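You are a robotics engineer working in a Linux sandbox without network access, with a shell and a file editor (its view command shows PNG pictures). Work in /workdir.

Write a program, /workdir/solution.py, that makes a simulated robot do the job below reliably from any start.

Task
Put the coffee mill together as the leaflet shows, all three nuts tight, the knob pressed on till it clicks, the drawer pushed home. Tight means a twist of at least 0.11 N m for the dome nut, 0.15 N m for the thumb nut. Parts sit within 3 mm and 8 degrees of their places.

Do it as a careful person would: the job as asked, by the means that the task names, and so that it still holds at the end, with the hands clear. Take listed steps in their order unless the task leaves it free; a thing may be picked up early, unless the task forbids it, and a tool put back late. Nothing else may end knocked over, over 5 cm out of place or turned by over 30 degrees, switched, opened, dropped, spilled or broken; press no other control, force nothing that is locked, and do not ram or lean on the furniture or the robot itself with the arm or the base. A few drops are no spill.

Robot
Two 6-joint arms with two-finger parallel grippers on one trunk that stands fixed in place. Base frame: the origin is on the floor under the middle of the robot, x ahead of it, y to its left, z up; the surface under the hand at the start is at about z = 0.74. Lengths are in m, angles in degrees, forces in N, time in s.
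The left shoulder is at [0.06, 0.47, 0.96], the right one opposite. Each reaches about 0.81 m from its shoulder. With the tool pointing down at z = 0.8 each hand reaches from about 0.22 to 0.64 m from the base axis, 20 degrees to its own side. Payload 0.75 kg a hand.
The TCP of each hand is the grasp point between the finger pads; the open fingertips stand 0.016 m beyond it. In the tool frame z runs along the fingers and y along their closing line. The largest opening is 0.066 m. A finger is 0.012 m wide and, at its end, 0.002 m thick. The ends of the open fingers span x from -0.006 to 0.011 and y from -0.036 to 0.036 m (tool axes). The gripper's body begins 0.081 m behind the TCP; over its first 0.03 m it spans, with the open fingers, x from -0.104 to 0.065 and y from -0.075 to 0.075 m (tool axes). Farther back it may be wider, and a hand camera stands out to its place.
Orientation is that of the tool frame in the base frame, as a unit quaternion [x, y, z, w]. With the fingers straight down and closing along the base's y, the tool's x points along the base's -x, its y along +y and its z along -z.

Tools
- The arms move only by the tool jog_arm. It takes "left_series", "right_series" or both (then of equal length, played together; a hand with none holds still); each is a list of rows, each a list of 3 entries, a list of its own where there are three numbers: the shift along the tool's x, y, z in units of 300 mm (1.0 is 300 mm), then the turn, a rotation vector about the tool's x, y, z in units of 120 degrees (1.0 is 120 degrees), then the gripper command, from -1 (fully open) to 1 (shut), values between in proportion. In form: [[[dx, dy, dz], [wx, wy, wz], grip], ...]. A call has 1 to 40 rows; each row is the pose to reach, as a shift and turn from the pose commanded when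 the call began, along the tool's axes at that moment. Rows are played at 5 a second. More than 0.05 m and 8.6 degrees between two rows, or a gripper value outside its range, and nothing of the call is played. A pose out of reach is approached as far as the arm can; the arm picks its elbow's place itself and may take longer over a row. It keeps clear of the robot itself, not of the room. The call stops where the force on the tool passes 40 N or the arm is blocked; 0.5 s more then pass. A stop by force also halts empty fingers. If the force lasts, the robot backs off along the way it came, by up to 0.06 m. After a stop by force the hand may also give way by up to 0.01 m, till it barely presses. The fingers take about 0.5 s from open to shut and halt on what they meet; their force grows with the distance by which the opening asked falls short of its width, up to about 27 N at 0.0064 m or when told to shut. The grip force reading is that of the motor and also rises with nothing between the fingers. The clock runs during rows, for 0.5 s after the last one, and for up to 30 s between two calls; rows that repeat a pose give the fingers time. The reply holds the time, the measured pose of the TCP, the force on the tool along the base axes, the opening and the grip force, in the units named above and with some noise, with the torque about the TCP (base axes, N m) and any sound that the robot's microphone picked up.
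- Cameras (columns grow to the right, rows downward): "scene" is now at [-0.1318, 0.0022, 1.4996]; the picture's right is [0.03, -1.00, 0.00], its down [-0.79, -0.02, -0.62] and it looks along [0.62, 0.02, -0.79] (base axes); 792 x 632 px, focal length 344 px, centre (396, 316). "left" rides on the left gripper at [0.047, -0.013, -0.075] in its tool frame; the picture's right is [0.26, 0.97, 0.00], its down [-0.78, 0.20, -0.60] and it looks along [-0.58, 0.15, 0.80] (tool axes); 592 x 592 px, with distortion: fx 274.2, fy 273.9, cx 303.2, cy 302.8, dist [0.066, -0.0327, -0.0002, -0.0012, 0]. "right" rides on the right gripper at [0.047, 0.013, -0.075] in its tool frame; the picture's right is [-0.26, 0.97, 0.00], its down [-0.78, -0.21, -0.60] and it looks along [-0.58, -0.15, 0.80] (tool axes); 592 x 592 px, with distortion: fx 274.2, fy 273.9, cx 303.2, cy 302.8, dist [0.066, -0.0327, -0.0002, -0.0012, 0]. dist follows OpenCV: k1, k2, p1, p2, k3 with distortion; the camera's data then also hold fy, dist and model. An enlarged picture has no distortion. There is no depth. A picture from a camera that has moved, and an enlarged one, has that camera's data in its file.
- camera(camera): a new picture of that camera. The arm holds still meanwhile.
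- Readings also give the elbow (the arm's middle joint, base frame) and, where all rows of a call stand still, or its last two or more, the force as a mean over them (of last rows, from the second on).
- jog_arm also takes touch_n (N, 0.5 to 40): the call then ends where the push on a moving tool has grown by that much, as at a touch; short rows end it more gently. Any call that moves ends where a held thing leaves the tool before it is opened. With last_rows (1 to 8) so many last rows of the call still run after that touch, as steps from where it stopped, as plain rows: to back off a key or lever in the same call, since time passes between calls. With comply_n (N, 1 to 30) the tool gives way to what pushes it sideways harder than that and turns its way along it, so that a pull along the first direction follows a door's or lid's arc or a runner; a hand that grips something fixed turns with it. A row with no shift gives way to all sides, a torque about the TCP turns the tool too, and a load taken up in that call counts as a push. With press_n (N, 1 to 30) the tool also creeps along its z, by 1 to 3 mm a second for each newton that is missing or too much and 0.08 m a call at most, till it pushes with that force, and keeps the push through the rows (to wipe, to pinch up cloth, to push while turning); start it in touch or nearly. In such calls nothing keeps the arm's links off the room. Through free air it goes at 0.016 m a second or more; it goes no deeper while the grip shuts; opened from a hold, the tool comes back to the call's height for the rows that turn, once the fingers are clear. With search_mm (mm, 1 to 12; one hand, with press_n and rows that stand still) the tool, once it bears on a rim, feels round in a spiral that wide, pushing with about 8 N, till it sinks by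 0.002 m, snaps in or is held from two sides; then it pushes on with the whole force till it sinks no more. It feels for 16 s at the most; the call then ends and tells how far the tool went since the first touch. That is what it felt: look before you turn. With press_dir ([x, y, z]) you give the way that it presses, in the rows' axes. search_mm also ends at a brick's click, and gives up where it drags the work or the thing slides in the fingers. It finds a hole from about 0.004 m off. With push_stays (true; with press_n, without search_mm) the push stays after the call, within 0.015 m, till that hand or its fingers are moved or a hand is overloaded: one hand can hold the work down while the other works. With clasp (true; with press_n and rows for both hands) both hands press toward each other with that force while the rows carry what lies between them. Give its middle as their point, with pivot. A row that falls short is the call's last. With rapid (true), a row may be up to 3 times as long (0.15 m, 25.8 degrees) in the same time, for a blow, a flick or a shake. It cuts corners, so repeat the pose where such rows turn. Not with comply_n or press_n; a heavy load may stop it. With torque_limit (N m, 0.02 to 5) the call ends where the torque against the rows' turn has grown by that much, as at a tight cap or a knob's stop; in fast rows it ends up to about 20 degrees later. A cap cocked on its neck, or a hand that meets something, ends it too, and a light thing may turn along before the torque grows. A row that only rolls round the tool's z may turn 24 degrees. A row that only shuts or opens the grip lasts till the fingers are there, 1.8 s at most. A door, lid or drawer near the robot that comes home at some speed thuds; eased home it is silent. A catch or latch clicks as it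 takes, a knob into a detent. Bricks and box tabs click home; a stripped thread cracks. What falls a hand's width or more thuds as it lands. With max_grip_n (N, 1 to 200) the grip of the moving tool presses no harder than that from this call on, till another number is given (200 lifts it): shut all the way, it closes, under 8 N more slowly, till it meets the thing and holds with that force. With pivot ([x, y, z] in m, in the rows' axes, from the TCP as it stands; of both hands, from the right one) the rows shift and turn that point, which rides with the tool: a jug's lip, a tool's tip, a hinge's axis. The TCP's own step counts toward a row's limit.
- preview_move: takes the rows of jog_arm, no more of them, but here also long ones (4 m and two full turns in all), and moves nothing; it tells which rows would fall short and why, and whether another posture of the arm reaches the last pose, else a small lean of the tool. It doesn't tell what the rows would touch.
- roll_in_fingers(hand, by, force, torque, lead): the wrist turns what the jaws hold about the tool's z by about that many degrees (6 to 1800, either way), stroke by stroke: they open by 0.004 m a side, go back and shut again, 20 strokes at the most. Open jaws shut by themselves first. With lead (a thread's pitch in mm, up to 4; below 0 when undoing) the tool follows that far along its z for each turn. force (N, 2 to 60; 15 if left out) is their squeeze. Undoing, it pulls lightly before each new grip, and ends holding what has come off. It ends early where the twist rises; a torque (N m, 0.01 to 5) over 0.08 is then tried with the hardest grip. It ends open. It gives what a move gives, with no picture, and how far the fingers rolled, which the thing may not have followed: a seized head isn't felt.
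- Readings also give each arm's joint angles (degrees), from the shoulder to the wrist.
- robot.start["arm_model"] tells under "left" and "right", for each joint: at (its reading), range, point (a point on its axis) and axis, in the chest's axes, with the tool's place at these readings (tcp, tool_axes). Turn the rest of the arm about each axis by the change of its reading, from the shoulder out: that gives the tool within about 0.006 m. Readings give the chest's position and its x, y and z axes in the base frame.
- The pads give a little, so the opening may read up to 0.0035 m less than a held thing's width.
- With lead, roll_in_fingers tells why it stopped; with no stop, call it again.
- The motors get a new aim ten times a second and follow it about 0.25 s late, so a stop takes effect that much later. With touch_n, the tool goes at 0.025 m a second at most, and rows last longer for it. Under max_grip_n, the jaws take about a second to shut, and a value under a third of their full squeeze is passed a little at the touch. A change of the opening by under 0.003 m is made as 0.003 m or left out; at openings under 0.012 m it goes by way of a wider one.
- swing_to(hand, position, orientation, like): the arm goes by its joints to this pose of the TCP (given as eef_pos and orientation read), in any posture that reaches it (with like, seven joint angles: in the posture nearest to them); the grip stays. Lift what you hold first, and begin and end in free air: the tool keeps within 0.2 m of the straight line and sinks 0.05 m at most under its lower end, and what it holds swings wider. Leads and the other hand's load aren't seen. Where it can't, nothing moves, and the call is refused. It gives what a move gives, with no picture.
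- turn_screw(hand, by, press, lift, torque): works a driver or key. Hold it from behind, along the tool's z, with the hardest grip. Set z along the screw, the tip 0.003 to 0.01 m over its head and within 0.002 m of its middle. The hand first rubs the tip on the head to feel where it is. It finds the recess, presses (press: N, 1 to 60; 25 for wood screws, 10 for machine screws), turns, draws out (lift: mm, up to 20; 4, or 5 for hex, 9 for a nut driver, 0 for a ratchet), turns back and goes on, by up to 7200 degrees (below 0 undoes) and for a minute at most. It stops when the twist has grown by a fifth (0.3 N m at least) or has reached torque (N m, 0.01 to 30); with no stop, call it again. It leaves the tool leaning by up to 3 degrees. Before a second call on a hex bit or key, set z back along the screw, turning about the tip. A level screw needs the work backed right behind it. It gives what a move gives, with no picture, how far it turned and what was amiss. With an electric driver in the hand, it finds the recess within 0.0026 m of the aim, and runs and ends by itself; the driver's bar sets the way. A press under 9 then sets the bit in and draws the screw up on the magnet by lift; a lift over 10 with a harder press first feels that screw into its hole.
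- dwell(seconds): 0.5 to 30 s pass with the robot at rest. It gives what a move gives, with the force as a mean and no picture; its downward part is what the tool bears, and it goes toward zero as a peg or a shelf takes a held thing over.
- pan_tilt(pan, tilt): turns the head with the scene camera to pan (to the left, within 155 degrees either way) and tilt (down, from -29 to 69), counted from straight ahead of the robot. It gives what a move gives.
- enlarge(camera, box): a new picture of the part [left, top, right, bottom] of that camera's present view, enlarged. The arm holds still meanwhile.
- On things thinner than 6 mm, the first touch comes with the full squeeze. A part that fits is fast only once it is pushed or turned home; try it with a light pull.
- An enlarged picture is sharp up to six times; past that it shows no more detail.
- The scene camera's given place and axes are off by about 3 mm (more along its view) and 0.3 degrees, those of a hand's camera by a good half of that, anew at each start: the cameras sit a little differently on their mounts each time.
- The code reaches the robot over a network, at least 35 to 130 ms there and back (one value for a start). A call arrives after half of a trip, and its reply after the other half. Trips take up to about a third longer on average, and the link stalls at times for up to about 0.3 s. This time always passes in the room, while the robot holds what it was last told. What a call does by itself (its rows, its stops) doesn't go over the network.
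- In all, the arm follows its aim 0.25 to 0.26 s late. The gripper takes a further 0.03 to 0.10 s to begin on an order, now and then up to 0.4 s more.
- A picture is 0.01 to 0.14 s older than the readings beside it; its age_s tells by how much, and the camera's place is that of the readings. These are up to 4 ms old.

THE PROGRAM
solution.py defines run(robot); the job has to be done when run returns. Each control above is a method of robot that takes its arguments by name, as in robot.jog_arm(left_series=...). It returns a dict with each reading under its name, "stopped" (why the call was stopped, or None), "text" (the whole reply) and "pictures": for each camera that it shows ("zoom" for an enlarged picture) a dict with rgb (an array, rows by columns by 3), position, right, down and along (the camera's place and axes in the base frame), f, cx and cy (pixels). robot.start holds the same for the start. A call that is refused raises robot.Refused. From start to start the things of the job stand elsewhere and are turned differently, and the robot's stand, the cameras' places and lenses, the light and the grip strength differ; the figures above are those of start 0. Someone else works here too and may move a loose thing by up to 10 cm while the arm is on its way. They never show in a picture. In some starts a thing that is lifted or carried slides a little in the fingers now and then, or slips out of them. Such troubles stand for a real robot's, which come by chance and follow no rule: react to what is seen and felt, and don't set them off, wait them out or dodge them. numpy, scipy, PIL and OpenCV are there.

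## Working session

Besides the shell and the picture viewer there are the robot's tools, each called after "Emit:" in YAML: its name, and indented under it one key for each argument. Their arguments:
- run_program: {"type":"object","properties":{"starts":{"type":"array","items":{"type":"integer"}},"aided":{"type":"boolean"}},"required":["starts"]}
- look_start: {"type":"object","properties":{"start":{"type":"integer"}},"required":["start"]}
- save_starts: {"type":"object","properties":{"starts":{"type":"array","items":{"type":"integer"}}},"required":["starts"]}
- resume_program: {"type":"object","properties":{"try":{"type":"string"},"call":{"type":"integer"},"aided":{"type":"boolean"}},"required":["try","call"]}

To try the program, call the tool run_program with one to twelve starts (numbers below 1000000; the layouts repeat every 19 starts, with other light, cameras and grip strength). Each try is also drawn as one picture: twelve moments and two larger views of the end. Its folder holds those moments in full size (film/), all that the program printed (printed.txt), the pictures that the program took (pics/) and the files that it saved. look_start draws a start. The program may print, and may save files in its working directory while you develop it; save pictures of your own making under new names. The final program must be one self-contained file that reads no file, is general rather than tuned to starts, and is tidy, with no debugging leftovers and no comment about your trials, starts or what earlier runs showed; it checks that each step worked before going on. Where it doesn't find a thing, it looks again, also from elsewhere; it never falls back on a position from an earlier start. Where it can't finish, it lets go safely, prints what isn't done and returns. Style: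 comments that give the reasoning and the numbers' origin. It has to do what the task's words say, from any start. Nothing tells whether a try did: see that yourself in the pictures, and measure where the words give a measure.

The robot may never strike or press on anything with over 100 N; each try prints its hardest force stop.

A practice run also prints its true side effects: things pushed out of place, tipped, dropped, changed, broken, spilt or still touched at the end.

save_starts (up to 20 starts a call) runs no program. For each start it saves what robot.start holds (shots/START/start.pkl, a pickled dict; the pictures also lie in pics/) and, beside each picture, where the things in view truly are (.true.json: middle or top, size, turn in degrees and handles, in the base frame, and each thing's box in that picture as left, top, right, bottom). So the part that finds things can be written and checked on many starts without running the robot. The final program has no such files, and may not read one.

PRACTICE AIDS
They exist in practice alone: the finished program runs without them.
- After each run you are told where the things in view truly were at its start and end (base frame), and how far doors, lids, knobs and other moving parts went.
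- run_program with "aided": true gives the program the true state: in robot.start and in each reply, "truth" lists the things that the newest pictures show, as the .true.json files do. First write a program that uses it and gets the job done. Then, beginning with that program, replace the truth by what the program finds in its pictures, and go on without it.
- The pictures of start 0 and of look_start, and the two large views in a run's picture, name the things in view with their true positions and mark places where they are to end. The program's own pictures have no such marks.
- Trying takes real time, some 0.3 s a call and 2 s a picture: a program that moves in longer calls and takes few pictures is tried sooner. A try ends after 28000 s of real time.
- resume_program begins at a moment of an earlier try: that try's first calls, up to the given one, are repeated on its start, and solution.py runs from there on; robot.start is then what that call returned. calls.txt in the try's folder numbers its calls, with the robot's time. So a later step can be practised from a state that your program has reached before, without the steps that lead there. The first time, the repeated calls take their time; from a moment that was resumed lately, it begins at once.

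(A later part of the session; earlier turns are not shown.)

```bash
cd /workdir; cat src/d_parts.py src/e_arm.py
```

```text
# ---------------------------------------------------------------- the parts and the hand
# All sizes were measured by fitting these models to close pictures. Each part's origin is the
# middle of its underside as it sits in the mill.

def case_shape():
    """x runs along the studs; the drawer's opening faces -y."""
    s = Shape(1.5).rectangle(-86, 86, -66, 66, 80).rectangle(-86, 86, -66, 66, 72.5)
    s.rectangle(-23.6, 23.6, -23.6, 23.6, 80).rectangle(-16, 16, -16, 16, 72).circle(10.3, 72.3)
    s.rectangle(-87.6, 87.6, -67.4, 67.4, 6.5).block(-87.6, 87.6, -67.4, 67.4, 0, 6.5)
    s.loop((-29, -62, 8), (-29, -62, 45), (29, -62, 45), (29, -62, 8)).block(-82, 82, -62, 62, 6.5, 72)
    for side in (-1, 1):
        s.block(23.6 * side, 86 * side, -66, 66, 72.5, 80).block(-25, 25, 23.6 * side, 66 * side, 72.5, 80)
        s.drum(3, 80, 3, 92, (70 * side, 0), (True, False)).circle(2.1, 93, (70 * side, 0))
        s.line((82 * side, -62, 8), (82 * side, -62, 72)).line((82 * side, 62, 8), (82 * side, 62, 72))
    return s


def cone_shape():
    s = Shape(0.7).drum(4, 0, 4, 12, rims=(True, False)).drum(13.9, 14.8, 6.85, 32.2).drum(3.95, 32.2, 3.95, 92.6)
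    return s.block(-2.7, 2.7, -2.7, 2.7, 92.6, 102.7).drum(2.5, 103, 2.5, 111, rims=(False, False)).circle(1.6, 112)


def square_shape():
    """The square on the cone burr's shaft. Only the crank cares how it is turned."""
    s = Shape(0.3)
    for a, b in product((-1, 1), repeat=2):
        s.line((2.8 * a, 0, 103), (2.8 * a, 2.4 * b, 103)).line((0, 2.8 * a, 103), (2.4 * b, 2.8 * a, 103))
        s.line((2.65 * a, 2.65 * b, 93.5), (2.65 * a, 2.65 * b, 102))
        s.line((2.8 * a, 0, 92.6), (2.8 * a, 2.4 * b, 92.6)).line((0, 2.8 * a, 92.6), (2.4 * b, 2.8 * a, 92.6))
    return s.block(-2.7, 2.7, -2.7, 2.7, 92.6, 102.7).solid([(x, y, z) for x, y in product((-1.8, 1.8), repeat=2) for z in (103, 112)])


def hopper_shape():
    """x runs along the ears, y along the bridge that carries the middle ring."""
    s = Shape(1.0).drum(25, 0, 25, 14, rims=(True, False)).drum(25, 14, 41, 38, rims=(False, True), wall=3.5)
    s.circle(37.5, 38).drum(11, 29, 11, 38, rims=(False, True)).circle(7.7, 38)
    for a, b in product((-1, 1), repeat=2):
        s.line((3.2 * a, 11 * b, 38), (3.2 * a, 36 * b, 38))
        s.line((24 * a, 10.5 * b, 3), (81 * a, 10.5 * b, 3)).line((24 * a, 10.5 * b, 0), (81 * a, 10.5 * b, 0))
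        s.line((81 * a, 0, 3), (81 * a, 10.5 * b, 3))
    s.circle(4, 3, (70, 0)).circle(4, 3, (-70, 0))
    return s.block(-81, 81, -10.5, 10.5, 0, 3).block(-3.2, 3.2, -36, 36, 33, 38)


def crank_shape():
    """x runs from the hub to the pin."""
    s = Shape(0.7).box(-8.8, 8.8, -8.8, 8.8, 0, 10).rectangle(-3.5, 3.5, -3.5, 3.5, 10)
    s.box(8.8, 65, -5.3, 5.3, 0, 8).drum(8.7, 0, 8.7, 10, (72, 0))
    return s.drum(3.3, 10, 3.3, 23.5, (72, 0), (True, False)).circle(2.4, 25, (72, 0))


def drawer_shape():
    """The origin is under the back of the front panel; the box runs along +y."""
    s = Shape(1.0).box(-28.3, 28.3, 0, 86.5, 0, 33).rectangle(-24.3, 24.3, 0, 82.5, 33)
    return s.box(-33, 33, -7.4, 0, 0, 40).block(-7, 7, -25, -7.4, 13, 27)


def knob_shape():
    s = Shape().drum(11, 0, 11, 14.4).drum(11, 14.4, 13.5, 18.8, rims=(False, True))
    return s.drum(13.5, 18.8, 14, 29, rims=(False, True)).drum(14, 29, 9, 34, rims=(False, True))


def finger_shape():
    """The finger on the tool's +y side, with y counted from its pad."""
    s = Shape(1.0).line((7.3, 0, 15.6), (-0.9, -0.1, 15.3)).line((-0.9, -0.1, 15.3), (-24.8, 6.5, -50.5))
    s.line((8.2, 3.2, 15.5), (16.4, 19.7, -24))
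    s.solid([*product((-6, 11), (0, 3), (16,)), *product((-16, 17), (1, 20), (-24,)),
             *product((-27, 25), (6, 27), (-58,))])
    return s.block(-27, 25, 2, 30, -81, -58)


SQUARE = square_shape()
OPENING = Shape(1.5).line((-29, -62, 9), (-29, -62, 45)).line((-29, -62, 45), (29, -62, 45)).line((29, -62, 45), (29, -62, 9))
FINGER = finger_shape()
# The gripper's body as the task gives it, the hand camera before it and the wrist behind it.
HAND = Shape().block(-104, 65, -75, 75, -111, -81).block(32, 66, -28, 28, -81, -61).block(-104, 50, -50, 50, -230, -111)
FOREARM = Shape().block(-35, 35, -35, 35, -30, 310)  # from the elbow along z
PAD = np.array([2, 0, 11]) * MM  # the middle of the fingers' last centimetre

ALL_ROUND = range(0, 360, 15)
TILTS = (-30, -15, 0, 10, 20, 30, 40, 48)  # beyond 48 degrees the gripper's body meets the table
Grip = namedtuple("Grip", "tool width")


def grips(site, width, turns=ALL_ROUND, tilts=TILTS, pad=PAD):
    """Tool poses in a part's frame that put the pads on both sides of site (mm). The closing line is
    level: along y, turned about z. The fingers point down, tilted about that line. With the usual
    tilts the site is raised, so that the fingertips stay as high as they are when upright."""
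    found = []
    for turn, tilt in product(turns, tilts):
        tool = spin(z=turn * DEG) @ spin(y=np.pi - tilt * DEG) @ shift(*-pad)
        dip = -carry(tool, FINGER.corners)[:, 2].min() - 5 * MM if tilts is TILTS else 0
        found.append(Grip(shift(*np.array(site) * MM + dip * UP) @ tool, width * MM))
    return found


class Kind:
    """A sort of thing. period is the turn about z after which it is the same again, 0 if it is round.
    mark = (colour, radius, point) names a patch of colour by which it is first spotted. leans are the
    turns about y, from upright, in which it can rest on the table. holds are its grips when it stands
    upright, lying_holds those when it does not."""

    def __init__(self, name, shape, period, mark, holds=(), leans=(0,), lying_holds=()):
        self.name, self.shape, self.period = name, shape, period * DEG
        self.colour, self.patch, self.mark = mark[0], mark[1] * MM, np.array(mark[2]) * MM
        self.grips, self.lying_grips = holds, lying_holds
        rests = [spin(y=lean * DEG) for lean in leans]
        self.rests = [shift(z=-carry(rest, shape.corners)[:, 2].min()) @ rest for rest in rests]

    def twins(self, p):
        """The poses that come to the same thing."""
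        return [p @ spin(z=a) for a in np.arange(0, 2 * np.pi - 1e-6, self.period or 15 * DEG)]

    def nearest(self, goal, p):
        """The twin of goal that is least turned from p."""
        yaw = yaw_of(inv(goal) @ p)
        return goal @ spin(z=yaw - wrap(yaw, self.period) if self.period else yaw)


def all_sides(height, width):
    """Grips for a part that lies on its side or on its head, with the closing line along its y."""
    return grips((0, 0, height), width, (0, 180), range(-180, 180, 10))


# The case is held between the wall of its recess and the long edge of its top.
CASE = Kind("case", case_shape(), 360, ("brown", 45, (0, 0, 80)),
            [grip for y in (-44.8, 44.8) for grip in grips((0, y, 79), 42.4, (0, 180))])
CONE = Kind("cone burr", cone_shape(), 0, ("dull", 10, (0, 0, 20)),
            grips((0, 0, 50), 7.9, tilts=range(-60, 91, 10)), (0, 96.5), all_sides(50, 7.9))
RING = Kind("ring burr", Shape(0.7).box(-23, 23, -23, 23, 0, 8).drum(20, 8, 20, 22).circle(16.4, 22), 90,
            ("grey", 20, (0, 0, 14)), grips((0, 0, 16), 40), (0, 102, 180), all_sides(4, 46))
HOPPER = Kind("hopper", hopper_shape(), 180, ("brown", 30, (0, 0, 25)),
              grips((0, 0, 34), 22, (60, 75, 90, 105, 120, 240, 255, 270, 285, 300)))
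# A nut is turned about the tool's z, so it has to be held on that axis.
ON_AXIS = PAD * [0, 1, 1]
THUMB_NUT = Kind("thumb nut", Shape().drum(7.2, 0, 7.2, 8, rims=(True, False)).drum(10.45, 8, 10.45, 22).circle(4.1, 22), 0,
                 ("brass", 8, (0, 0, 17)), grips((0, 0, 16), 20.9, pad=ON_AXIS), (0, 90, 180), all_sides(14, 20.9))
BUSH = Kind("bush", Shape().drum(6.9, 0, 6.9, 9, rims=(True, False)).drum(11, 9, 11, 18).circle(5.05, 18), 0,
            ("brass", 8, (0, 0, 15)), grips((0, 0, 15), 22), (0, 90, 180), all_sides(13, 22))
SPRING = Kind("spring", Shape().drum(7.4, 0.8, 7.4, 14.2).circle(4.5, 14.2), 0,
              ("grey", 6, (0, 0, 9)), grips((0, 0, 9), 14.8), (0, 90), all_sides(8, 14.8))
COLLAR = Kind("collar", Shape().drum(15.7, 0, 15.7, 9).circle(5, 9), 0, ("black", 12, (0, 0, 6)), grips((0, 0, 7), 31.4))
CRANK = Kind("crank", crank_shape(), 360, ("black", 25, (36, 0, 5)), grips((0, 0, 7), 17.6, (0, 180)))
DOME_NUT = Kind("dome nut", Shape().drum(12, 0, 12, 9.5).drum(12, 9.5, 11, 13, rims=(False, True)).block(-4, 4, -4, 4, 13, 15),
                0, ("grey", 9, (0, 0, 13)), grips((0, 0, 7.5), 24, pad=ON_AXIS), (0, 90, 180), all_sides(6, 24))
KNOB = Kind("knob", knob_shape(), 0, ("red", 12, (0, 0, 19)), grips((0, 0, 25), 27.8), (0, 82, 180), all_sides(24, 27.8))
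DRAWER = Kind("drawer", drawer_shape(), 360, ("brown", 16, (0, -4, 33)), grips((0, 24, 25), 56.6, (90, 270)))
# What only stands in the way: the block that the parts came on, with its pegs, and the leaflet on its stand.
BLOCK = Kind("parts block", Shape(1.5).box(-70, 70, -24, 24, 0, 14).block(-60, 60, -5, 5, 14, 24), 180, ("grey", 35, (0, 0, 14)))
LEAFLET = Kind("leaflet", Shape(4).loop((-210, -97, 1), (210, -97, 1), (210, 44, 263), (-210, 44, 263))
               .solid([(x, *yz) for x in (-210, 210) for yz in ((-97, 0), (44, 263), (96, 0))]), 360, ("grey", 110, (0, -25, 130)))


# ---------------------------------------------------------------- arms

class Linkage:
    """Kinematics of one arm: waist, shoulder, elbow and a ball wrist (roll, pitch, roll)."""

    JOINTS = [0, 1, 3, 4, 5, 6]  # the third of the seven readings is a dummy

    def __init__(self, model, chest):
        at = np.array(model["at"]) * DEG
        points = np.array(model["point"]) + chest
        self.shoulder = points[1]
        self.upper = norm(points[3] - points[1])
        self.fore = norm(points[5] - points[3])
        self.hand = norm(np.array(model["tcp"]) + chest - points[5])
        # The upper arm is cranked forward by this angle.
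        self.crank = np.arctan2(norm((points[3] - points[1])[:2]), (points[3] - points[1])[2]) - at[1]
        # The left arm counts its turning joints the other way round.
        way = np.sign(model["axis"][0][2])
        self.signs = np.array([way, 1, 1, way, 1, way])
        self.limits = np.array(model["range"])[self.JOINTS].T * DEG

    def frames(self, q):
        """Poses of the forearm, from the elbow along z, and of the tool."""
        q = q * self.signs
        waist = rot((0, 0, q[0]))
        elbow = self.shoulder + waist @ rot((0, q[1] + self.crank, 0))[:, 2] * self.upper
        fore = waist @ rot((0, q[1] + q[2], 0))
        tool = fore @ rot((0, 0, q[3])) @ rot((0, q[4], 0)) @ rot((0, 0, q[5]))
        return pose(fore, elbow), pose(tool, elbow + fore[:, 2] * self.fore + tool[:, 2] * self.hand)

    def forward(self, q):
        return self.frames(q)[1]

    def inverse(self, tools):
        """Joint angles for any array of tool poses, elbow up and forearm least rolled; NaN out of reach."""
        x, y, z = np.moveaxis(tools[..., :3, 3] - tools[..., :3, 2] * self.hand - self.shoulder, -1, 0)
        span = np.sqrt(x * x + y * y + z * z)
        span = np.where((span > 0.1) & (span < self.upper + self.fore), span, np.nan)
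        lift = np.arccos((self.upper ** 2 + span ** 2 - self.fore ** 2) / (2 * self.upper * span))
        elbow = np.arccos((span ** 2 - self.upper ** 2 - self.fore ** 2) / (2 * self.upper * self.fore)) + self.crank
        waist, shoulder = np.arctan2(y, x), np.arctan2(np.hypot(x, y), z) - lift - self.crank
        rest = about(1, -shoulder - elbow) @ about(2, -waist) @ tools[..., :3, :3]
        roll = wrap(np.arctan2(rest[..., 1, 2], rest[..., 0, 2]), np.pi)
        rest = about(2, -roll) @ rest
        pitch, turn = np.arctan2(rest[..., 0, 2], rest[..., 2, 2]), np.arctan2(rest[..., 1, 0], rest[..., 1, 1])
        return np.stack([waist, shoulder, elbow, roll, pitch, turn], -1) * self.signs

    def margin(self, q):
        """How far the posture is from the joints' ends, a stretched elbow and a straight wrist. Near a
        straight wrist the robot may choose the posture with the forearm turned over."""
        ends = np.minimum(q - self.limits[0], self.limits[1] - q).min(-1) - 3 * DEG
        return np.min([ends, q[..., 2] - self.crank - 6 * DEG, q[..., 4] - 12 * DEG, 85 * DEG - abs(q[..., 3])], 0)


class Arm:
    """One arm. pose and posture are the true ones, as far as the calibration knows them."""

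    ROW_SHIFT, ROW_TURN = 0.045, 8 * DEG  # just under the robot's limits for one row
    OPEN = 0.066
    SHOULDER = np.array([0, -1, 0, 0, 0, 0])  # the change of posture that raises the whole arm
    # How far the command has to lead each joint before it follows, backward and forward
    # (measured by stepping each joint). The shoulder also sags under the arm's weight.
    STICKING = np.array([[-0.12, -2.0, -0.6, -0.15, -0.3, -0.15], [0.12, -0.35, 0.05, 0.1, 0.1, 0.15]]) * DEG
    FIRM = 8  # N; in a free descent the joints' friction alone reads as 4 to 7 N
    parent = None

    def __init__(self, robot, side):
        start = robot.start
        self.robot, self.side = robot, side
        self.links = Linkage(start["arm_model"][side], np.array(start["chest position"]))
        self.zero = np.zeros(6)  # true joint angles less the read ones
        self.heard = ""  # what the robot has replied lately, sounds included
        self.note(start)
        self.command, self.opening = self.read.copy(), self.OPEN
        self.lens = Picture(start["pictures"][side])
        self.given_mount = inv(self.read) @ self.lens.given
        self.mount = self.fit_mount(self.lens)

    def fit_mount(self, picture):
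        """The camera's true place on the hand, from the fingers' edges. It is given about 2 mm off."""
        spread = np.array([2 * MM] * 3 + [0.17 * DEG] * 3)
        sights = [Sight(picture, FINGER, lambda x, at=at: inv(nudged(self.given_mount, x)) @ at, solid=False)
                  for _, at in self.pieces(np.eye(4), self.gap)[:2]]
        return nudged(self.given_mount, refine(sights, search(sights, np.zeros(6), np.diag(spread)), spread)[0])

    def note(self, reply):
        side = self.side
        self.joints = np.array(reply[side + "_joint angles"])[Linkage.JOINTS] * DEG
        self.gap, self.force = reply[side + "_finger_gap"], np.array(reply[side + "_wrist_force"])
        self.torque = np.array(reply[side + "_torque"])
        self.heard += reply["text"]
        self.settle(pose(Rotation.from_quat(reply[side + "_orientation"]).as_matrix(), reply[side + "_eef_pos"]))

    def settle(self, read):
        self.read = read
        self.pose = self.local = self.corrected(read, self.joints, self.zero)
        # The pose is given more finely than the joint angles.
        exact, rough = self.links.inverse(self.pose), self.joints + self.zero
        self.posture = exact if np.abs(exact - rough).max() < DEG else rough

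    def corrected(self, read, joints, zero):
        return self.links.forward(joints + zero) @ inv(self.links.forward(joints)) @ read

    @staticmethod
    def pieces(tool, gap):
        """The fingers and the hand, as (shape, pose)."""
        return [(FINGER, tool @ np.diag([1, side, 1, 1]) @ shift(y=gap / 2)) for side in (1, -1)] + [(HAND, tool)]

    def body(self, q, gap):
        """The same with the forearm, in a posture."""
        forearm, tool = self.links.frames(q)
        return self.pieces(tool, gap) + [(FOREARM, forearm)]

    def strain(self, tools):
        """How awkward each tool pose is; infinite out of reach. The arm errs most along the line from
        its shoulder, the more the farther it is stretched, so the jaws had best close across that line."""
        q = self.links.inverse(tools) - self.zero
        bend = q[..., 2] - self.links.crank
        strain = (np.maximum(50 * DEG - bend, 0) / (25 * DEG)) ** 2 + (q[..., 3] / (50 * DEG)) ** 2 \
            + (np.maximum(35 * DEG - q[..., 4], 0) / (20 * DEG)) ** 2 + (q[..., 5] / (110 * DEG)) ** 2
        return np.where(self.links.margin(q) > 8 * DEG, strain, np.inf)

    def reach(self, tool):
        q = self.links.inverse(tool)
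        if not self.links.margin(q - self.zero) > 0:
            raise Trouble(f"the {self.side} hand cannot reach there")
        return q

    # -------- moves

    def jog(self, commands, openings, **options):
        """Play commanded poses, each with its opening of the jaws. Tells whether all were played."""
        moves = [inv(self.command) @ command for command in commands]
        rows = [[(m[:3, 3] / 0.3).round(7).tolist(), (rotvec(m) / (120 * DEG)).round(7).tolist(),
                 float(np.clip(1 - 2 * opening / self.OPEN, -1, 1))] for m, opening in zip(moves, openings)]
        reply = self.robot.jog_arm(**{self.side + "_series": rows}, **options)
        self.note(reply)
        self.command, self.opening = commands[-1], openings[-1]
        self.twist = -self.torque @ self.pose[:3, 2]
        if reply["stopped"] or "out of reach" in reply["text"]:
            self.hold()
            return False
        return True

    def play(self, commands, **options):
        """The same for any number of poses, with rows added where a step is too long."""
        poses = []
        for goal in commands:
            last = poses[-1] if poses else self.command
            step = offset(last, goal)
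            poses += between(last, goal, int(max(norm(step[:3]) / self.ROW_SHIFT, norm(step[3:]) / self.ROW_TURN)) + 1)
        return all(self.jog(poses[first:first + 40], [self.opening] * 40, **options) for first in range(0, len(poses), 40))

    def press(self, way, force, **options):
        """Push along way with a force for a moment, then ease off."""
        self.jog([self.command] * 6, [self.opening] * 6, press_n=force, press_dir=(way @ self.command[:3, :3]).tolist(), **options)
        self.hold()

    def aim(self, command):
        """A short step to a commanded pose. It scatters by 0.1 mm where a jogged row scatters by 0.4 mm."""
        self.command = command
        try:
            reply = self.robot.swing_to(
                hand=self.side, position=command[:3, 3].tolist(), like=np.insert(self.links.inverse(command) / DEG, 2, 0).tolist(),
                orientation=Rotation.from_matrix(command[:3, :3]).as_quat().tolist())
        except self.robot.Refused as refusal:
            raise Trouble(f"the {self.side} arm refuses a step ({refusal})") from None
        self.note(reply)
        return not reply["stopped"]

    def at_ease(self, q):
        """The command under which the arm stays in a posture and presses on nothing."""
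        return self.links.forward(q - self.zero + self.STICKING.mean(0))

    def hold(self):
        """Rest where the arm is. This also makes the command known again after a stop."""
        self.aim(self.at_ease(self.posture))

    def follow(self, postures, speed=0.2):
        """Pass through the postures, setting off and arriving gently: the soft joints would swing."""
        postures = np.array([self.posture, *postures])
        poses = [self.links.forward(q) for q in postures]
        steps = [offset(a, b) for a, b in zip(poses, poses[1:])]
        # A turn of one radian takes as long as 0.28 m of way.
        length = np.r_[0, np.cumsum([max(norm(s[:3]), 0.28 * norm(s[3:]), 1e-6) for s in steps])]
        rows = int(length[-1] / speed * 5) + 4
        pace = np.minimum(np.minimum(np.arange(rows) + 0.5, rows - np.arange(rows) - 0.5), 3.5)
        marks = np.r_[0, np.cumsum(pace)] / pace.sum() * length[-1]
        path = np.array([np.interp(marks, length, joint) for joint in postures.T]).T
        change = np.diff(path, axis=0)
        share = np.minimum(np.abs(change) / np.abs(change).max(1, keepdims=True).clip(1e-9) * 5, 1)
        lead = np.where(change > 0, self.STICKING[1], self.STICKING[0]) * share
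        if not self.play([self.links.forward(q) for q in path[1:] + lead - self.zero]):
            raise Trouble(f"the {self.side} arm was stopped on its way")

    def line(self, goal, speed=0.1):
        """Go straight to a tool pose, or as far toward it as the arm reaches."""
        postures = self.links.inverse(np.array(between(self.pose, goal, 12)))
        self.follow(postures[np.cumprod(self.links.margin(postures - self.zero) > 0) > 0], speed)

    def rise(self, height):
        self.line(shift(z=height) @ self.pose)

    def set_opening(self, opening):
        self.opening = min(opening, self.OPEN)
        self.play([self.command])

    def push(self, way):
        """How far the command is ahead of the tool along way: friction, and what the tool presses on."""
        return (self.command[:3, 3] - self.read[:3, 3]) @ way

    def miss(self, goal, point):
        """What is missing for a point of the tool to be where it is at the goal."""
        return carry(goal, point) - carry(self.pose, point)

    def step(self, move, turn, point):
        """A short step of a point of the tool. A joint that turns back first sticks. The shoulder sticks
        for up to 2 degrees, so it waits instead, and the wrist makes up for it by a slight tilt. The waist
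        sticks for 0.1 degrees either way, which is added."""
        here, changes = self.links.forward(self.posture), self.posture + 1e-4 * np.eye(6)
        rates = np.array([offset(here @ shift(*point), self.links.forward(q) @ shift(*point)) for q in changes]).T / 1e-4
        # 0.1 mm off the place counts as much as 0.5 degrees of tilt.
        weights = np.repeat([1 / (0.1 * MM), 1 / (0.5 * DEG)], 3)
        rates, wanted = rates * weights[:, None], np.r_[move, turn] * weights
        change = np.linalg.solve(rates, wanted)
        if change[1] < 0 and move[2] < -0.5 * MM:
            change = np.linalg.lstsq(rates * (1 + self.SHOULDER), wanted, rcond=None)[0]
        command, way = self.links.inverse(self.command), np.sign(change[0])
        slack = max(0.08 * DEG - way * (command - self.links.inverse(self.read))[0], 0)
        change[0] += way * slack * min(abs(change[0]) / (0.03 * DEG), 1)
        return self.aim(self.links.forward(command + change))

    def creep(self, goal, point=PAD, way=-UP, fine=18 * MM, pace=2 * MM, gain=0.5, exact=np.inf):
        """Bring a point of the tool to its place at the goal along way, and tell how far short it stopped.

        The arm is only exact while it keeps going one way in even steps, so the last, fine part of the
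        way goes at that pace. Each step mends a share (gain) of the sideways miss. On the last 3 mm the
        steps shorten while that miss is more than exact."""
        lefts, lead = [], self.links.inverse(self.command) - self.links.inverse(self.read)
        if way[2] < -0.5 and lead[1] < -1.1 * DEG:
            # The shoulder would stick till its command has come round.
            self.aim(self.links.forward(self.links.inverse(self.command) + self.SHOULDER * (lead[1] + 0.7 * DEG)))
        for _ in range(80):
            miss = self.miss(goal, point)
            left = miss @ way
            across, turn = miss - left * way, offset(self.pose, goal)[3:]
            print('   creep', (miss / MM).round(1), (offset(self.pose, goal)[3:] / DEG).round(1), 'lead', (self.command[:3, 3] - self.read[:3, 3]) / MM, 'f', self.force)  # dev
            waiting = left < 3 * MM and norm(across) > exact and left > -MM
            if left < 0.4 * pace and not waiting:
                break
            lefts.append((left, self.push(way)))
            # Something is in the way when the command runs ahead while the tool stands still.
            if self.force @ -way > self.FIRM and any(
                    old - left < 1.2 * MM and lefts[-1][1] - push > 2.5 * MM for old, push in lefts[-5:]):
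                break
            if left > fine + 6 * MM:
                move = way * min(left - fine, 18 * MM) + 0.9 * across
                pivot = self.command[:3, 3] + self.pose[:3, :3] @ point
                moved = self.play(between(self.command, nudged(self.command, np.r_[move, 0.8 * turn], pivot), 2))
            else:
                moved = self.step(way * (0.6 * MM if waiting else pace) + gain * across, 0.8 * gain * turn, point)
            if not moved:
                self.hold()
                break
        return self.miss(goal, point) @ way
```

```bash
cd /workdir; cat src/f_bench.py src/g_survey.py
```

```text
# ---------------------------------------------------------------- what the robot knows

class Thing:
    """A thing on the table, in a hand or in the mill. local is its pose in its parent's frame."""

    def __init__(self, kind, local=None):
        self.kind, self.local, self.parent = kind, local, None

    @property
    def pose(self):
        return self.local if self.parent is None else self.parent.pose @ self.local

    @property
    def piece(self):
        return self.kind.shape, self.pose

    @property
    def corners(self):
        return carry(self.pose, self.kind.shape.corners)

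    def attach(self, parent):
        self.local = self.pose if parent is None else inv(parent.pose) @ self.pose
        self.parent = parent

    def rides_on(self, other):
        return self is other or self.parent is other or isinstance(self.parent, Thing) and self.parent.rides_on(other)


class Doubt:
    """How far a thing may be from where it is believed: shifts in mm and turns in degrees about
    the pivot, all in its parent's frame."""

    def __init__(self, thing, shifts, turns, pivot=None):
        self.thing, self.pivot = thing, pivot
        six = np.r_[np.ones(3) * shifts * MM, np.ones(3) * turns * DEG]
        self.axes, self.spread = np.eye(6)[six > 0], six[six > 0]

    def local(self, x):
        return nudged(self.thing.local, x @ self.axes, self.pivot)


class Bench:
    """The things and the arms: measures them, and moves the arms clear of them."""

    # The robot's own platform overhangs the table, and a wall stands close on its right.
    PLATFORM_X, PLATFORM_Z, WALL_Y = 0.185, 0.83, -0.6

    def __init__(self, robot):
        self.robot = robot
        self.arms = [Arm(robot, side) for side in ("left", "right")]
        self.things = []
        self.scene_error = np.eye(4)  # takes the scene camera's places to the hands'
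        self.facing = 0.0  # the evidence that the drawer's opening is on the side where it is believed to be

    def the(self, kind):
        return next(thing for thing in self.things if thing.kind is kind)

    def tell(self, reply):
        for arm in self.arms:
            arm.note(reply)

    @property
    def placed(self):
        return [thing for thing in self.things if thing.local is not None]

    def other(self, arm):
        return self.arms[arm is self.arms[0]]

    # -------- measuring

    def snap(self, arm, points=None):
        """A picture by the hand camera, enlarged round the points if there are any."""
        if points is None:
            picture = Picture(self.robot.camera(camera=arm.side)["pictures"][arm.side])
        else:
            pixels = arm.lens.pixels(carry(inv(arm.pose @ arm.mount), points))
            # Enlarging by more than six shows no more detail.
            size = int(np.clip(np.ptp(pixels, axis=0).max() + 16, arm.lens.size[0] / 6, arm.lens.size[0]))
            corner = np.clip((pixels.min(0) + pixels.max(0) - size) / 2, 0, arm.lens.size - size).astype(int)
            box = [*corner.tolist(), *(corner + size).tolist()]
            picture = Picture(self.robot.enlarge(camera=arm.side, box=box)["pictures"]["zoom"])
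        arm.settle(picture.given @ inv(arm.given_mount))
        picture.pose, picture.fingers = arm.pose @ arm.mount, arm.pieces(arm.pose, arm.gap)[:2]
        return picture

    def measure(self, pictures, doubts):
        """Fit the doubted things, with all that rides on them, to the pictures. Tells for each of them
        what share of its edges was found."""
        ends = np.cumsum([len(doubt.spread) for doubt in doubts])
        slots = {doubt.thing: (doubt, slice(end - len(doubt.spread), end)) for doubt, end in zip(doubts, ends)}
        spread = np.concatenate([doubt.spread for doubt in doubts])

        def where(thing, x):
            local = slots[thing][0].local(x[slots[thing][1]]) if thing in slots else thing.local
            return local if thing.parent is None else where(thing.parent, x) @ local

        sights = {thing: [] for thing in self.placed if any(thing.rides_on(root) for root in slots)}
        for picture in pictures:
            back = inv(picture.pose)
            places = {thing: lambda x, thing=thing, back=back: back @ where(thing, x) for thing in self.placed}
            hands = [(shape, lambda x, at=back @ at: at, 0.3 * MM) for shape, at in picture.fingers]
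            for thing, own in sights.items():
                screens = [(t.kind.shape, place, 0.4 * MM) for t, place in places.items() if t is not thing]
                own.append(Sight(picture, thing.kind.shape, places[thing], screens + hands))
        x = np.zeros(len(spread))
        for root, (_, slot) in slots.items():
            riders = [sight for thing, own in sights.items() if thing.rides_on(root) for sight in own]
            x = search(riders, x, np.diag(spread)[slot])
        x, _ = refine(sum(sights.values(), []), x, spread)
        self.fitted(pictures, sights, x, slots)  # dev
        for thing, (doubt, slot) in slots.items():
            thing.local = doubt.local(x[slot])
        found = {thing: np.average([s.support for s in own], weights=[len(s.points) + 1e-6 for s in own])
                 for thing, own in sights.items()}
        if found.get(self.the(CASE), 0) > 0.6:
            self.see_opening(pictures[0])
        return found

    def sight(self, picture, shape, at, but=(), solid=True):
        """The edges that a shape at a pose would show past the hands and all things but some."""
        back = inv(picture.pose)
        screens = [(other, lambda x, there=back @ there: there, -0.5 * MM) for other, there in self.obstacles(*but) + picture.fingers]
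        sight = Sight(picture, shape, lambda x: back @ at, screens, solid)
        sight.sample(NONE)
        return sight

    def hidden(self, picture, shape, at):
        bare = Sight(picture, shape, lambda x: inv(picture.pose) @ at)
        bare.sample(NONE)
        return len(self.sight(picture, shape, at).points) < 0.7 * len(bare.points) + 1

    def see_opening(self, picture):
        """The case's two long walls differ only by the opening. Weigh what the picture shows of them."""
        for sign, turn in ((1, 0), (-1, np.pi)):
            sight = self.sight(picture, OPENING, self.the(CASE).pose @ spin(z=turn), solid=False)
            self.facing += sign * len(sight.points) * (sight.likeness(NONE, 2)[0] - 0.35)
            if len(sight.points): print('  opening', sign, len(sight.points), sight.likeness(NONE, 2)[0].round(2), round(self.facing))  # dev

    def face_case(self):
        """Turn the case's frame about if the opening has shown up on the other side."""
        case = self.the(CASE)
        if self.facing < 0:
            self.facing, case.local = -self.facing, case.local @ spin(z=np.pi)
            for thing in self.things:
                if thing.parent is case:
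                    thing.local = spin(z=np.pi) @ thing.local

    def best_turn(self, picture, shape, at, period, but):
        """By how much a shape at a pose has to be turned about its z to agree best with the picture."""
        turns = np.arange(-period / 2, period / 2, 3 * DEG)
        sights = [self.sight(picture, shape, at @ spin(z=turn), but) for turn in turns]
        moves = np.array(list(product((-3, 0, 3), repeat=2)))
        scores = [len(sight.points) * (sight.likeness(NONE, 2, moves).max() - 0.3) for sight in sights]
        print('  turn', np.round(scores))  # dev
        return turns[np.argmax(scores)]

    # -------- keeping clear

    def obstacles(self, *but):
        return [thing.piece for thing in self.placed if not any(thing.rides_on(other) for other in but)]

    def clearance(self, arm, q, gap, obstacles, enough):
        """Room round an arm with its load: to the table, and to everything else."""
        pieces = arm.body(q, gap)
        pieces += [(thing.kind.shape, arm.links.forward(q) @ thing.local) for thing in self.things if thing.parent is arm]
        x, y, z = np.vstack([carry(at, shape.corners) for shape, at in pieces]).T
        room = min(np.maximum(x - self.PLATFORM_X, z - self.PLATFORM_Z).min(), y.min() - self.WALL_Y, enough)
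        return z.min() - TABLE, gap_between(pieces, obstacles, room)

    def travel(self, arm, tool, alone=True):
        """Take an arm to a tool pose by its joints, raised as far as it takes to pass over everything.
        It always ends by lowering, which leaves the shoulder ready for a descent."""
        other = self.other(arm)
        if alone:
            self.park(other)
        first, last = arm.posture, arm.reach(tool)
        obstacles = self.obstacles(arm) + other.body(other.posture, other.gap)

        def leg(a, b, wanted):
            path = np.linspace(a, b, int(np.abs((b - a) * [1, 1, 1, 0.5, 0.5, 0.25]).max() / DEG / 3) + 2)
            return list(path[1:]) if all(room(q) > wanted for q in path) else None

        def room(q):
            return min(self.clearance(arm, q, arm.gap, obstacles, 0.03))

        # On the way across, the arm may be up to 20 mm off its path.
        for wanted in (0.025, 0.012):
            for rises in sorted(product((0, 8, 16, 26), (4, 10, 18, 26)), key=sum):
                a, b = first + arm.SHOULDER * rises[0] * DEG, last + arm.SHOULDER * rises[1] * DEG
                legs = [leg(a, b, wanted)]
                if legs[0]:
                    legs = [leg(first, a, min(wanted, room(first) - 0.004)), *legs, leg(b, last, min(wanted, room(last) - 0.004))]
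                if all(legs):
                    return arm.follow(sum(legs, []))
        raise Trouble(f"no free way for the {arm.side} arm")

    def retreat(self, arm, least=0.02):
        """Go straight up till the hand and its load are well clear of everything."""
        obstacles = self.obstacles(arm)
        for height in np.arange(least, 0.17, 0.01):
            q = arm.links.inverse(shift(z=height) @ arm.pose)
            if np.isnan(q).any() or min(self.clearance(arm, q, arm.gap, obstacles, 0.02)) >= 0.02:
                break
        arm.rise(height)

    @staticmethod
    def parking(arm):
        """High up beside the work, where the hand hides nothing from the scene camera."""
        return standing(0.4, 0.43 * np.sign(arm.links.shoulder[1]), TABLE + 0.31) @ spin(y=np.pi)

    def park(self, arm):
        if norm(offset(arm.pose, self.parking(arm)) * [1, 1, 1, 0.1, 0.1, 0.1]) > 0.05:
            self.travel(arm, self.parking(arm), alone=False)

    def viewpoint(self, arm, point, distance, turn=0.0, tilt=20 * DEG):
        """A tool pose that points at point from a distance, with its azimuth about turn off the
        line from the shoulder and about that tilt."""
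        way = point - arm.links.shoulder
        wishes = sorted(product(np.arange(-90, 91, 15) * DEG, np.arange(-20, 61, 10) * DEG),
                        key=lambda w: 0.5 * (w[0] - turn) ** 2 + (w[1] - tilt) ** 2)
        obstacles = self.obstacles(arm)
        for azimuth, lean in wishes:
            tool = standing(*point, np.arctan2(way[1], way[0]) + azimuth) @ spin(y=np.pi - lean) @ shift(z=-distance)
            if arm.strain(tool) < 2.5 and min(self.clearance(arm, arm.reach(tool), arm.OPEN, obstacles, 0.05)) > 0.04:
                return tool
        return None

    # -------- calibration

    def calibrate(self):
        """The joints read up to a few degrees wrong, by the same amount throughout. Each hand looks at
        the case from three sides; the offsets are those that make all views agree that it stands
        level on the table, near where the scene camera saw it."""
        case = self.the(CASE)
        seen, views = case.local, []
        for arm in self.arms:
            count = 0
            for turn, tilt in ((0, 25), (45, 15), (-45, 30), (0, 10), (20, 40)):
                tool = self.viewpoint(arm, carry(case.local, [0, 0, 0.08]), 0.15, turn * DEG, tilt * DEG)
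                if count == 3 or tool is None:
                    break
                self.travel(arm, tool)
                picture, before = self.snap(arm), case.local
                wrist = carry(arm.pose, [0, 0, -arm.links.hand])
                doubt = Doubt(case, 4, 1.0, carry(before, [0, 0, 0.08])) if count else Doubt(case, 6, 3, wrist)
                support = self.measure([picture], [doubt])[case]
                found, case.local = inv(arm.pose) @ case.local, before
                if support > 0.6:
                    count += 1
                    views.append((arm, arm.read, arm.joints, found))
                    case.local = self.solve_offsets(views, seen)
            if count < 2:
                raise Trouble(f"the {arm.side} camera does not make out the case")
        self.scene_error = shift(*offset(seen, case.local)[:2])
        for thing in self.placed:
            if thing is not case:
                thing.local = self.scene_error @ thing.local

    def solve_offsets(self, views, seen):
        def case_at(x):
            return nudged(seen, np.r_[x[12:14], 0, 0, 0, x[14]])

        def errors(x):
            zeros = dict(zip(self.arms, x[:12].reshape(2, 6)))
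            misses = [offset(case_at(x), arm.corrected(read, joints, zeros[arm]) @ found)
                      for arm, read, joints, found in views]
            # A view is good to about 1 mm and 0.35 degrees.
            return np.r_[x / spread, np.ravel(np.array(misses) / ([MM] * 3 + [0.35 * DEG] * 3))]

        spread = np.r_[np.tile([0.5, 0.5, 0.5, 3, 3, 3], 2) * DEG, 7 * MM, 7 * MM, DEG]
        result = least_squares(errors, np.zeros(15), x_scale=spread, loss="soft_l1", f_scale=2)
        print('calib', (result.x[:12] / DEG).round(2), (result.x[12:14] / MM).round(1), result.fun[15:].reshape(-1, 6)[-1].round(1))  # dev
        for arm, zero in zip(self.arms, result.x[:12].reshape(2, 6)):
            arm.zero = zero
            arm.settle(arm.read)
        return case_at(result.x)


# ---------------------------------------------------------------- finding things

class Survey:
    """Finds the table, and on it the things whose place is not known."""

    # Large things come first: what they cover is then no longer mistaken for a small thing.
    ROUNDS = ((LEAFLET,), (CASE,), (HOPPER, BLOCK), (DRAWER, KNOB, RING, CRANK),
              (COLLAR, DOME_NUT, SPRING, BUSH, THUMB_NUT, THUMB_NUT), (CONE,))

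    def __init__(self, bench):
        self.bench, self.edges, self.refuted = bench, None, []
        bench.things = [Thing(kind) for kinds in self.ROUNDS for kind in kinds]

    def on_table(self, points, margin):
        """Which of the points are over the table, by at least margin."""
        return (points[..., :2] @ self.edges[:, :2].T + self.edges[:, 2] < -margin).all(-1)

    def scene(self):
        """The table as the scene camera sees it, pieced together from four times enlarged tiles."""
        robot = self.bench.robot
        whole = Picture(robot.camera(camera="scene")["pictures"]["scene"])
        pixels = whole.pixels(carry(inv(whole.pose), list(product((0.18, 0.8), (-0.6, 0.7), (TABLE, TABLE + 0.1)))))
        low, high, tile = np.maximum(pixels.min(0), 0), np.minimum(pixels.max(0), whole.size), whole.size // 4
        count = np.ceil((high - low) / tile).astype(int)
        first = np.clip((low + high - count * tile) // 2, 0, whole.size - count * tile).astype(int)
        tiles = []
        for row, column in np.ndindex(*count[::-1]):
            (left, top), (right, bottom) = first + tile * (column, row), first + tile * (column + 1, row + 1)
            part = robot.enlarge(camera="scene", box=[int(n) for n in (left, top, right, bottom)])["pictures"]["zoom"]
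            # Each tile is exposed by itself, so its brighter half is matched to the whole picture.
            small = cv2.resize(part["rgb"], tuple(tile), interpolation=cv2.INTER_AREA) + 1.0
            gains = (whole.rgb[top:bottom, left:right] + 1.0) / small
            gain = np.median(gains[small.sum(2) >= np.median(small.sum(2))], 0)
            tiles.append({**part, "rgb": np.clip(part["rgb"] * gain, 0, 255).astype(np.uint8)})
        rows = [np.hstack([part["rgb"] for part in tiles[n:n + count[0]]]) for n in range(0, len(tiles), count[0])]
        return Picture({**tiles[0], "rgb": np.vstack(rows)})

    def find_table(self, picture):
        """The table's outline is the hull of the largest stretch of wood."""
        cell = 4 * MM
        wood = (picture.from_above(picture.colours()["wood"], TABLE, cell) > 0.5).astype(np.uint8)
        count, labels, stats, _ = cv2.connectedComponentsWithStats(cv2.morphologyEx(
            cv2.morphologyEx(wood, cv2.MORPH_CLOSE, np.ones((3, 3))), cv2.MORPH_OPEN, np.ones((7, 7))))
        if count < 2:
            raise Trouble("the table is not to be seen")
        self.edges = ConvexHull(np.argwhere(labels == 1 + stats[1:, cv2.CC_STAT_AREA].argmax()) * cell + FIELD[0]).equations

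    def spots(self, picture, mask, kind, height):
        """The few places where a kind's mark may be: peaks of its colour at that height."""
        cell = max(kind.patch / 6, 1.5 * MM)
        share = cv2.GaussianBlur(picture.from_above(mask, TABLE + height, cell), (0, 0), 0.7 * kind.patch / cell)
        peaks = (share > 0.06) & (share >= cv2.dilate(share, np.ones((9, 9))))
        places = (np.argwhere(peaks) * cell + FIELD[0])[np.argsort(-share[peaks])]
        places = [np.r_[place, TABLE + height] for place in places[self.on_table(places, 0.012)][:40]]
        return [place for n, place in enumerate(places) if all(norm(place - p) > kind.patch for p in places[:n])][:12 if kind is CONE else 6]

    @staticmethod
    def rough(picture, kind, rest, spot):
        """The best pose with the mark near spot, by trying all turns and shifts in a small picture."""
        shape = kind.shape
        part = picture.around(spot, shape.radius + norm(kind.mark - shape.middle), 70)
        back, rest = inv(part.pose), shift(*-carry(rest, kind.mark)) @ rest
        rates = np.array([part.pixels(carry(back, spot + step)) - part.pixels(carry(back, spot)) for step in np.eye(3)[:2] * MM])
        reach = (0.9 * kind.patch + 3 * MM) / MM
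        steps = np.array(list(product(np.linspace(-reach, reach, 15), repeat=2)))
        period = kind.period if lean_of(rest) < DEG or lean_of(rest) > 179 * DEG else 2 * np.pi
        found = []
        # The leaflet faces the robot.
        for yaw in np.arange(-150, -29, 5) * DEG if kind is LEAFLET else np.arange(0, max(period, DEG), 10 * DEG):
            at = standing(*spot, yaw) @ rest
            sight = Sight(part, shape, lambda x, at=at: back @ at)
            sight.sample(NONE, 90)
            scores = sight.likeness(NONE, 4, steps @ rates)
            found.append((scores.max(), shift(*steps[scores.argmax()] * MM) @ at))
        return max(found, key=lambda guess: guess[0])

    def fine(self, picture, kind, guess):
        """Fit a guess. Tells how well the edges then agree, and the pose."""
        middle = carry(guess, kind.shape.middle)
        part = picture.around(middle, kind.shape.radius, 150)
        back = inv(part.pose)
        doubt = Doubt(Thing(kind, guess), np.array([1, 1, 0]) * (1 + 0.04 * kind.shape.radius / MM), (0, 0, 4), middle)
        screens = [(shape, lambda x, at=back @ at: at, MM) for shape, at in self.bench.obstacles() + picture.fingers]
        sight, whole = (Sight(part, kind.shape, lambda x: back @ doubt.local(x), s) for s in (screens, []))
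        x = refine([sight], search([sight], np.zeros(3), np.diag(doubt.spread), 900), doubt.spread, (3, 2, 1.5))[0]
        sight.sample(x, 10 ** 4)
        whole.sample(x, 10 ** 4)
        # What is mostly hidden counts for less, and so does what leaves clear edges unexplained.
        shown = min(len(sight.points) / max(0.6 * len(whole.points), 1), 1)
        drawn = np.zeros(part.rgb.shape[:2], np.uint8)
        drawn[tuple(np.rint(part.pixels(carry(sight.place(x), sight.points))).astype(int).T[::-1])] = 1
        edges = part.edge_maps(0).max(0) ** 4 * cv2.dilate(part.covered([(kind.shape, doubt.local(x))]), np.ones((13, 13)))
        explained = (edges * cv2.dilate(drawn, np.ones((5, 5)))).sum() / (edges.sum() + 1e-6)
        return sight.likeness(x, 0)[0] * shown * (0.5 + 0.5 * explained), doubt.local(x)

    def find(self, picture, rounds=ROUNDS + ROUNDS[3:]):
        """Seek in a picture all things whose place is not known."""
        colours = picture.colours()
        for kinds in rounds:
            missing = [thing for thing in self.bench.things if thing.local is None and thing.kind in kinds]
            if not missing:
                continue
            free = cv2.dilate(picture.covered(self.bench.obstacles() + picture.fingers), np.ones((9, 9))) == 0
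            found = []
            for kind in {thing.kind for thing in missing}:
                guesses = [self.rough(picture, kind, rest, spot) for rest in kind.rests
                           for spot in self.spots(picture, colours[kind.colour] & free, kind, carry(rest, kind.mark)[2])]
                for _, guess in sorted(guesses, key=lambda guess: -guess[0])[:9]:
                    score, place = self.fine(picture, kind, guess)
                    # Parts mostly stand upright, and a place that a close look has refuted is less likely.
                    score -= 0.04 * (lean_of(place) > 30 * DEG and kind is not KNOB) + 0.1 * sum(
                        sort is kind and norm(offset(at, place)[:3]) < 0.015 for sort, at in self.refuted)
                    found.append((score, kind, place))
            for score, kind, place in sorted(found, key=lambda f: -f[0]):
                thing = next((thing for thing in missing if thing.kind is kind and thing.local is None), None)
                self.rated(score, kind, place, thing)  # dev
                middle = carry(place, [kind.shape.middle])
                taken = any(shape.distance(carry(inv(at), middle), 1) < 5 * MM for shape, at in self.bench.obstacles())
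                # True fits score 0.4 to 0.8, the leaflet with its print 0.33 or more; false ones stay under 0.3.
                if thing and not taken and score > (0.2 if kind is LEAFLET else 0.32):
                    thing.local = place

    @property
    def missing(self):
        return [thing for thing in self.bench.things if thing.local is None]

    def overview(self):
        """Forget where the loose things were, and find them anew with the scene camera."""
        bench, case = self.bench, self.bench.the(CASE)
        for arm in bench.arms:
            bench.park(arm)
        bench.tell(bench.robot.pan_tilt(pan=0, tilt=48))
        picture = self.scene()
        if self.edges is None:
            self.find_table(picture)
        loose = {thing: thing.local for thing in bench.placed if thing.parent is None and thing.kind.grips}
        riders = [thing for thing in bench.things if thing is not case and thing.rides_on(case)]
        bench.things = [thing for thing in bench.things if thing not in riders]
        for thing in loose:
            thing.local = None
        self.find(picture, self.ROUNDS[:2])
        bench.things += riders
        if case in loose:
            # The mill may hide much of the case, and it looks the same from both ends.
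            flips = [loose[case]] if case.local is None else [case.local, case.local @ spin(z=np.pi)]
            case.local = min(flips, key=lambda flip: abs(offset(flip, loose[case])[5]))
        if case.local is None:
            raise Trouble("the case is not to be seen")
        bench.see_opening(picture)
        self.find(picture)
        for thing in loose.keys() & set(self.missing):
            # What is merely hidden now still is where it was.
            if bench.hidden(picture, thing.kind.shape, loose[thing]):
                thing.local = loose[thing]
        for thing in bench.placed:
            if thing.parent is None and (thing not in loose or thing.local is not loose[thing]) and thing.kind.grips:
                thing.local = bench.scene_error @ thing.local

    def look_behind(self, points):
        """Seek what is still missing with the hand cameras, round each of the points."""
        bench = self.bench
        for point in points:
            for arm in sorted(bench.arms, key=lambda arm: norm(arm.links.shoulder - point)):
                tool = bench.viewpoint(arm, point, 0.2, tilt=5 * DEG) if any(t.kind.grips for t in self.missing) else None
                if tool is not None:
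                    bench.travel(arm, tool)
                    self.find(bench.snap(arm))

    def blind_spots(self):
        """Where the scene camera cannot look: behind the taller things, and at the foot of the platform."""
        eye = np.array(self.bench.robot.start["pictures"]["scene"]["position"])
        tops = [carry(thing.pose, thing.kind.shape.middle * [1, 1, 0]) + UP * height for thing in self.bench.placed
                for kind, height in ((CASE, 0.11), (HOPPER, 0.05), (DRAWER, 0.05)) if thing.kind is kind and thing.parent is None]
        return [eye + (top - eye) * (eye[2] - TABLE) / (eye[2] - top[2]) for top in tops] + [
            np.array([0.24, y, TABLE]) for y in (0.35, 0.1, -0.1, -0.35)]
```

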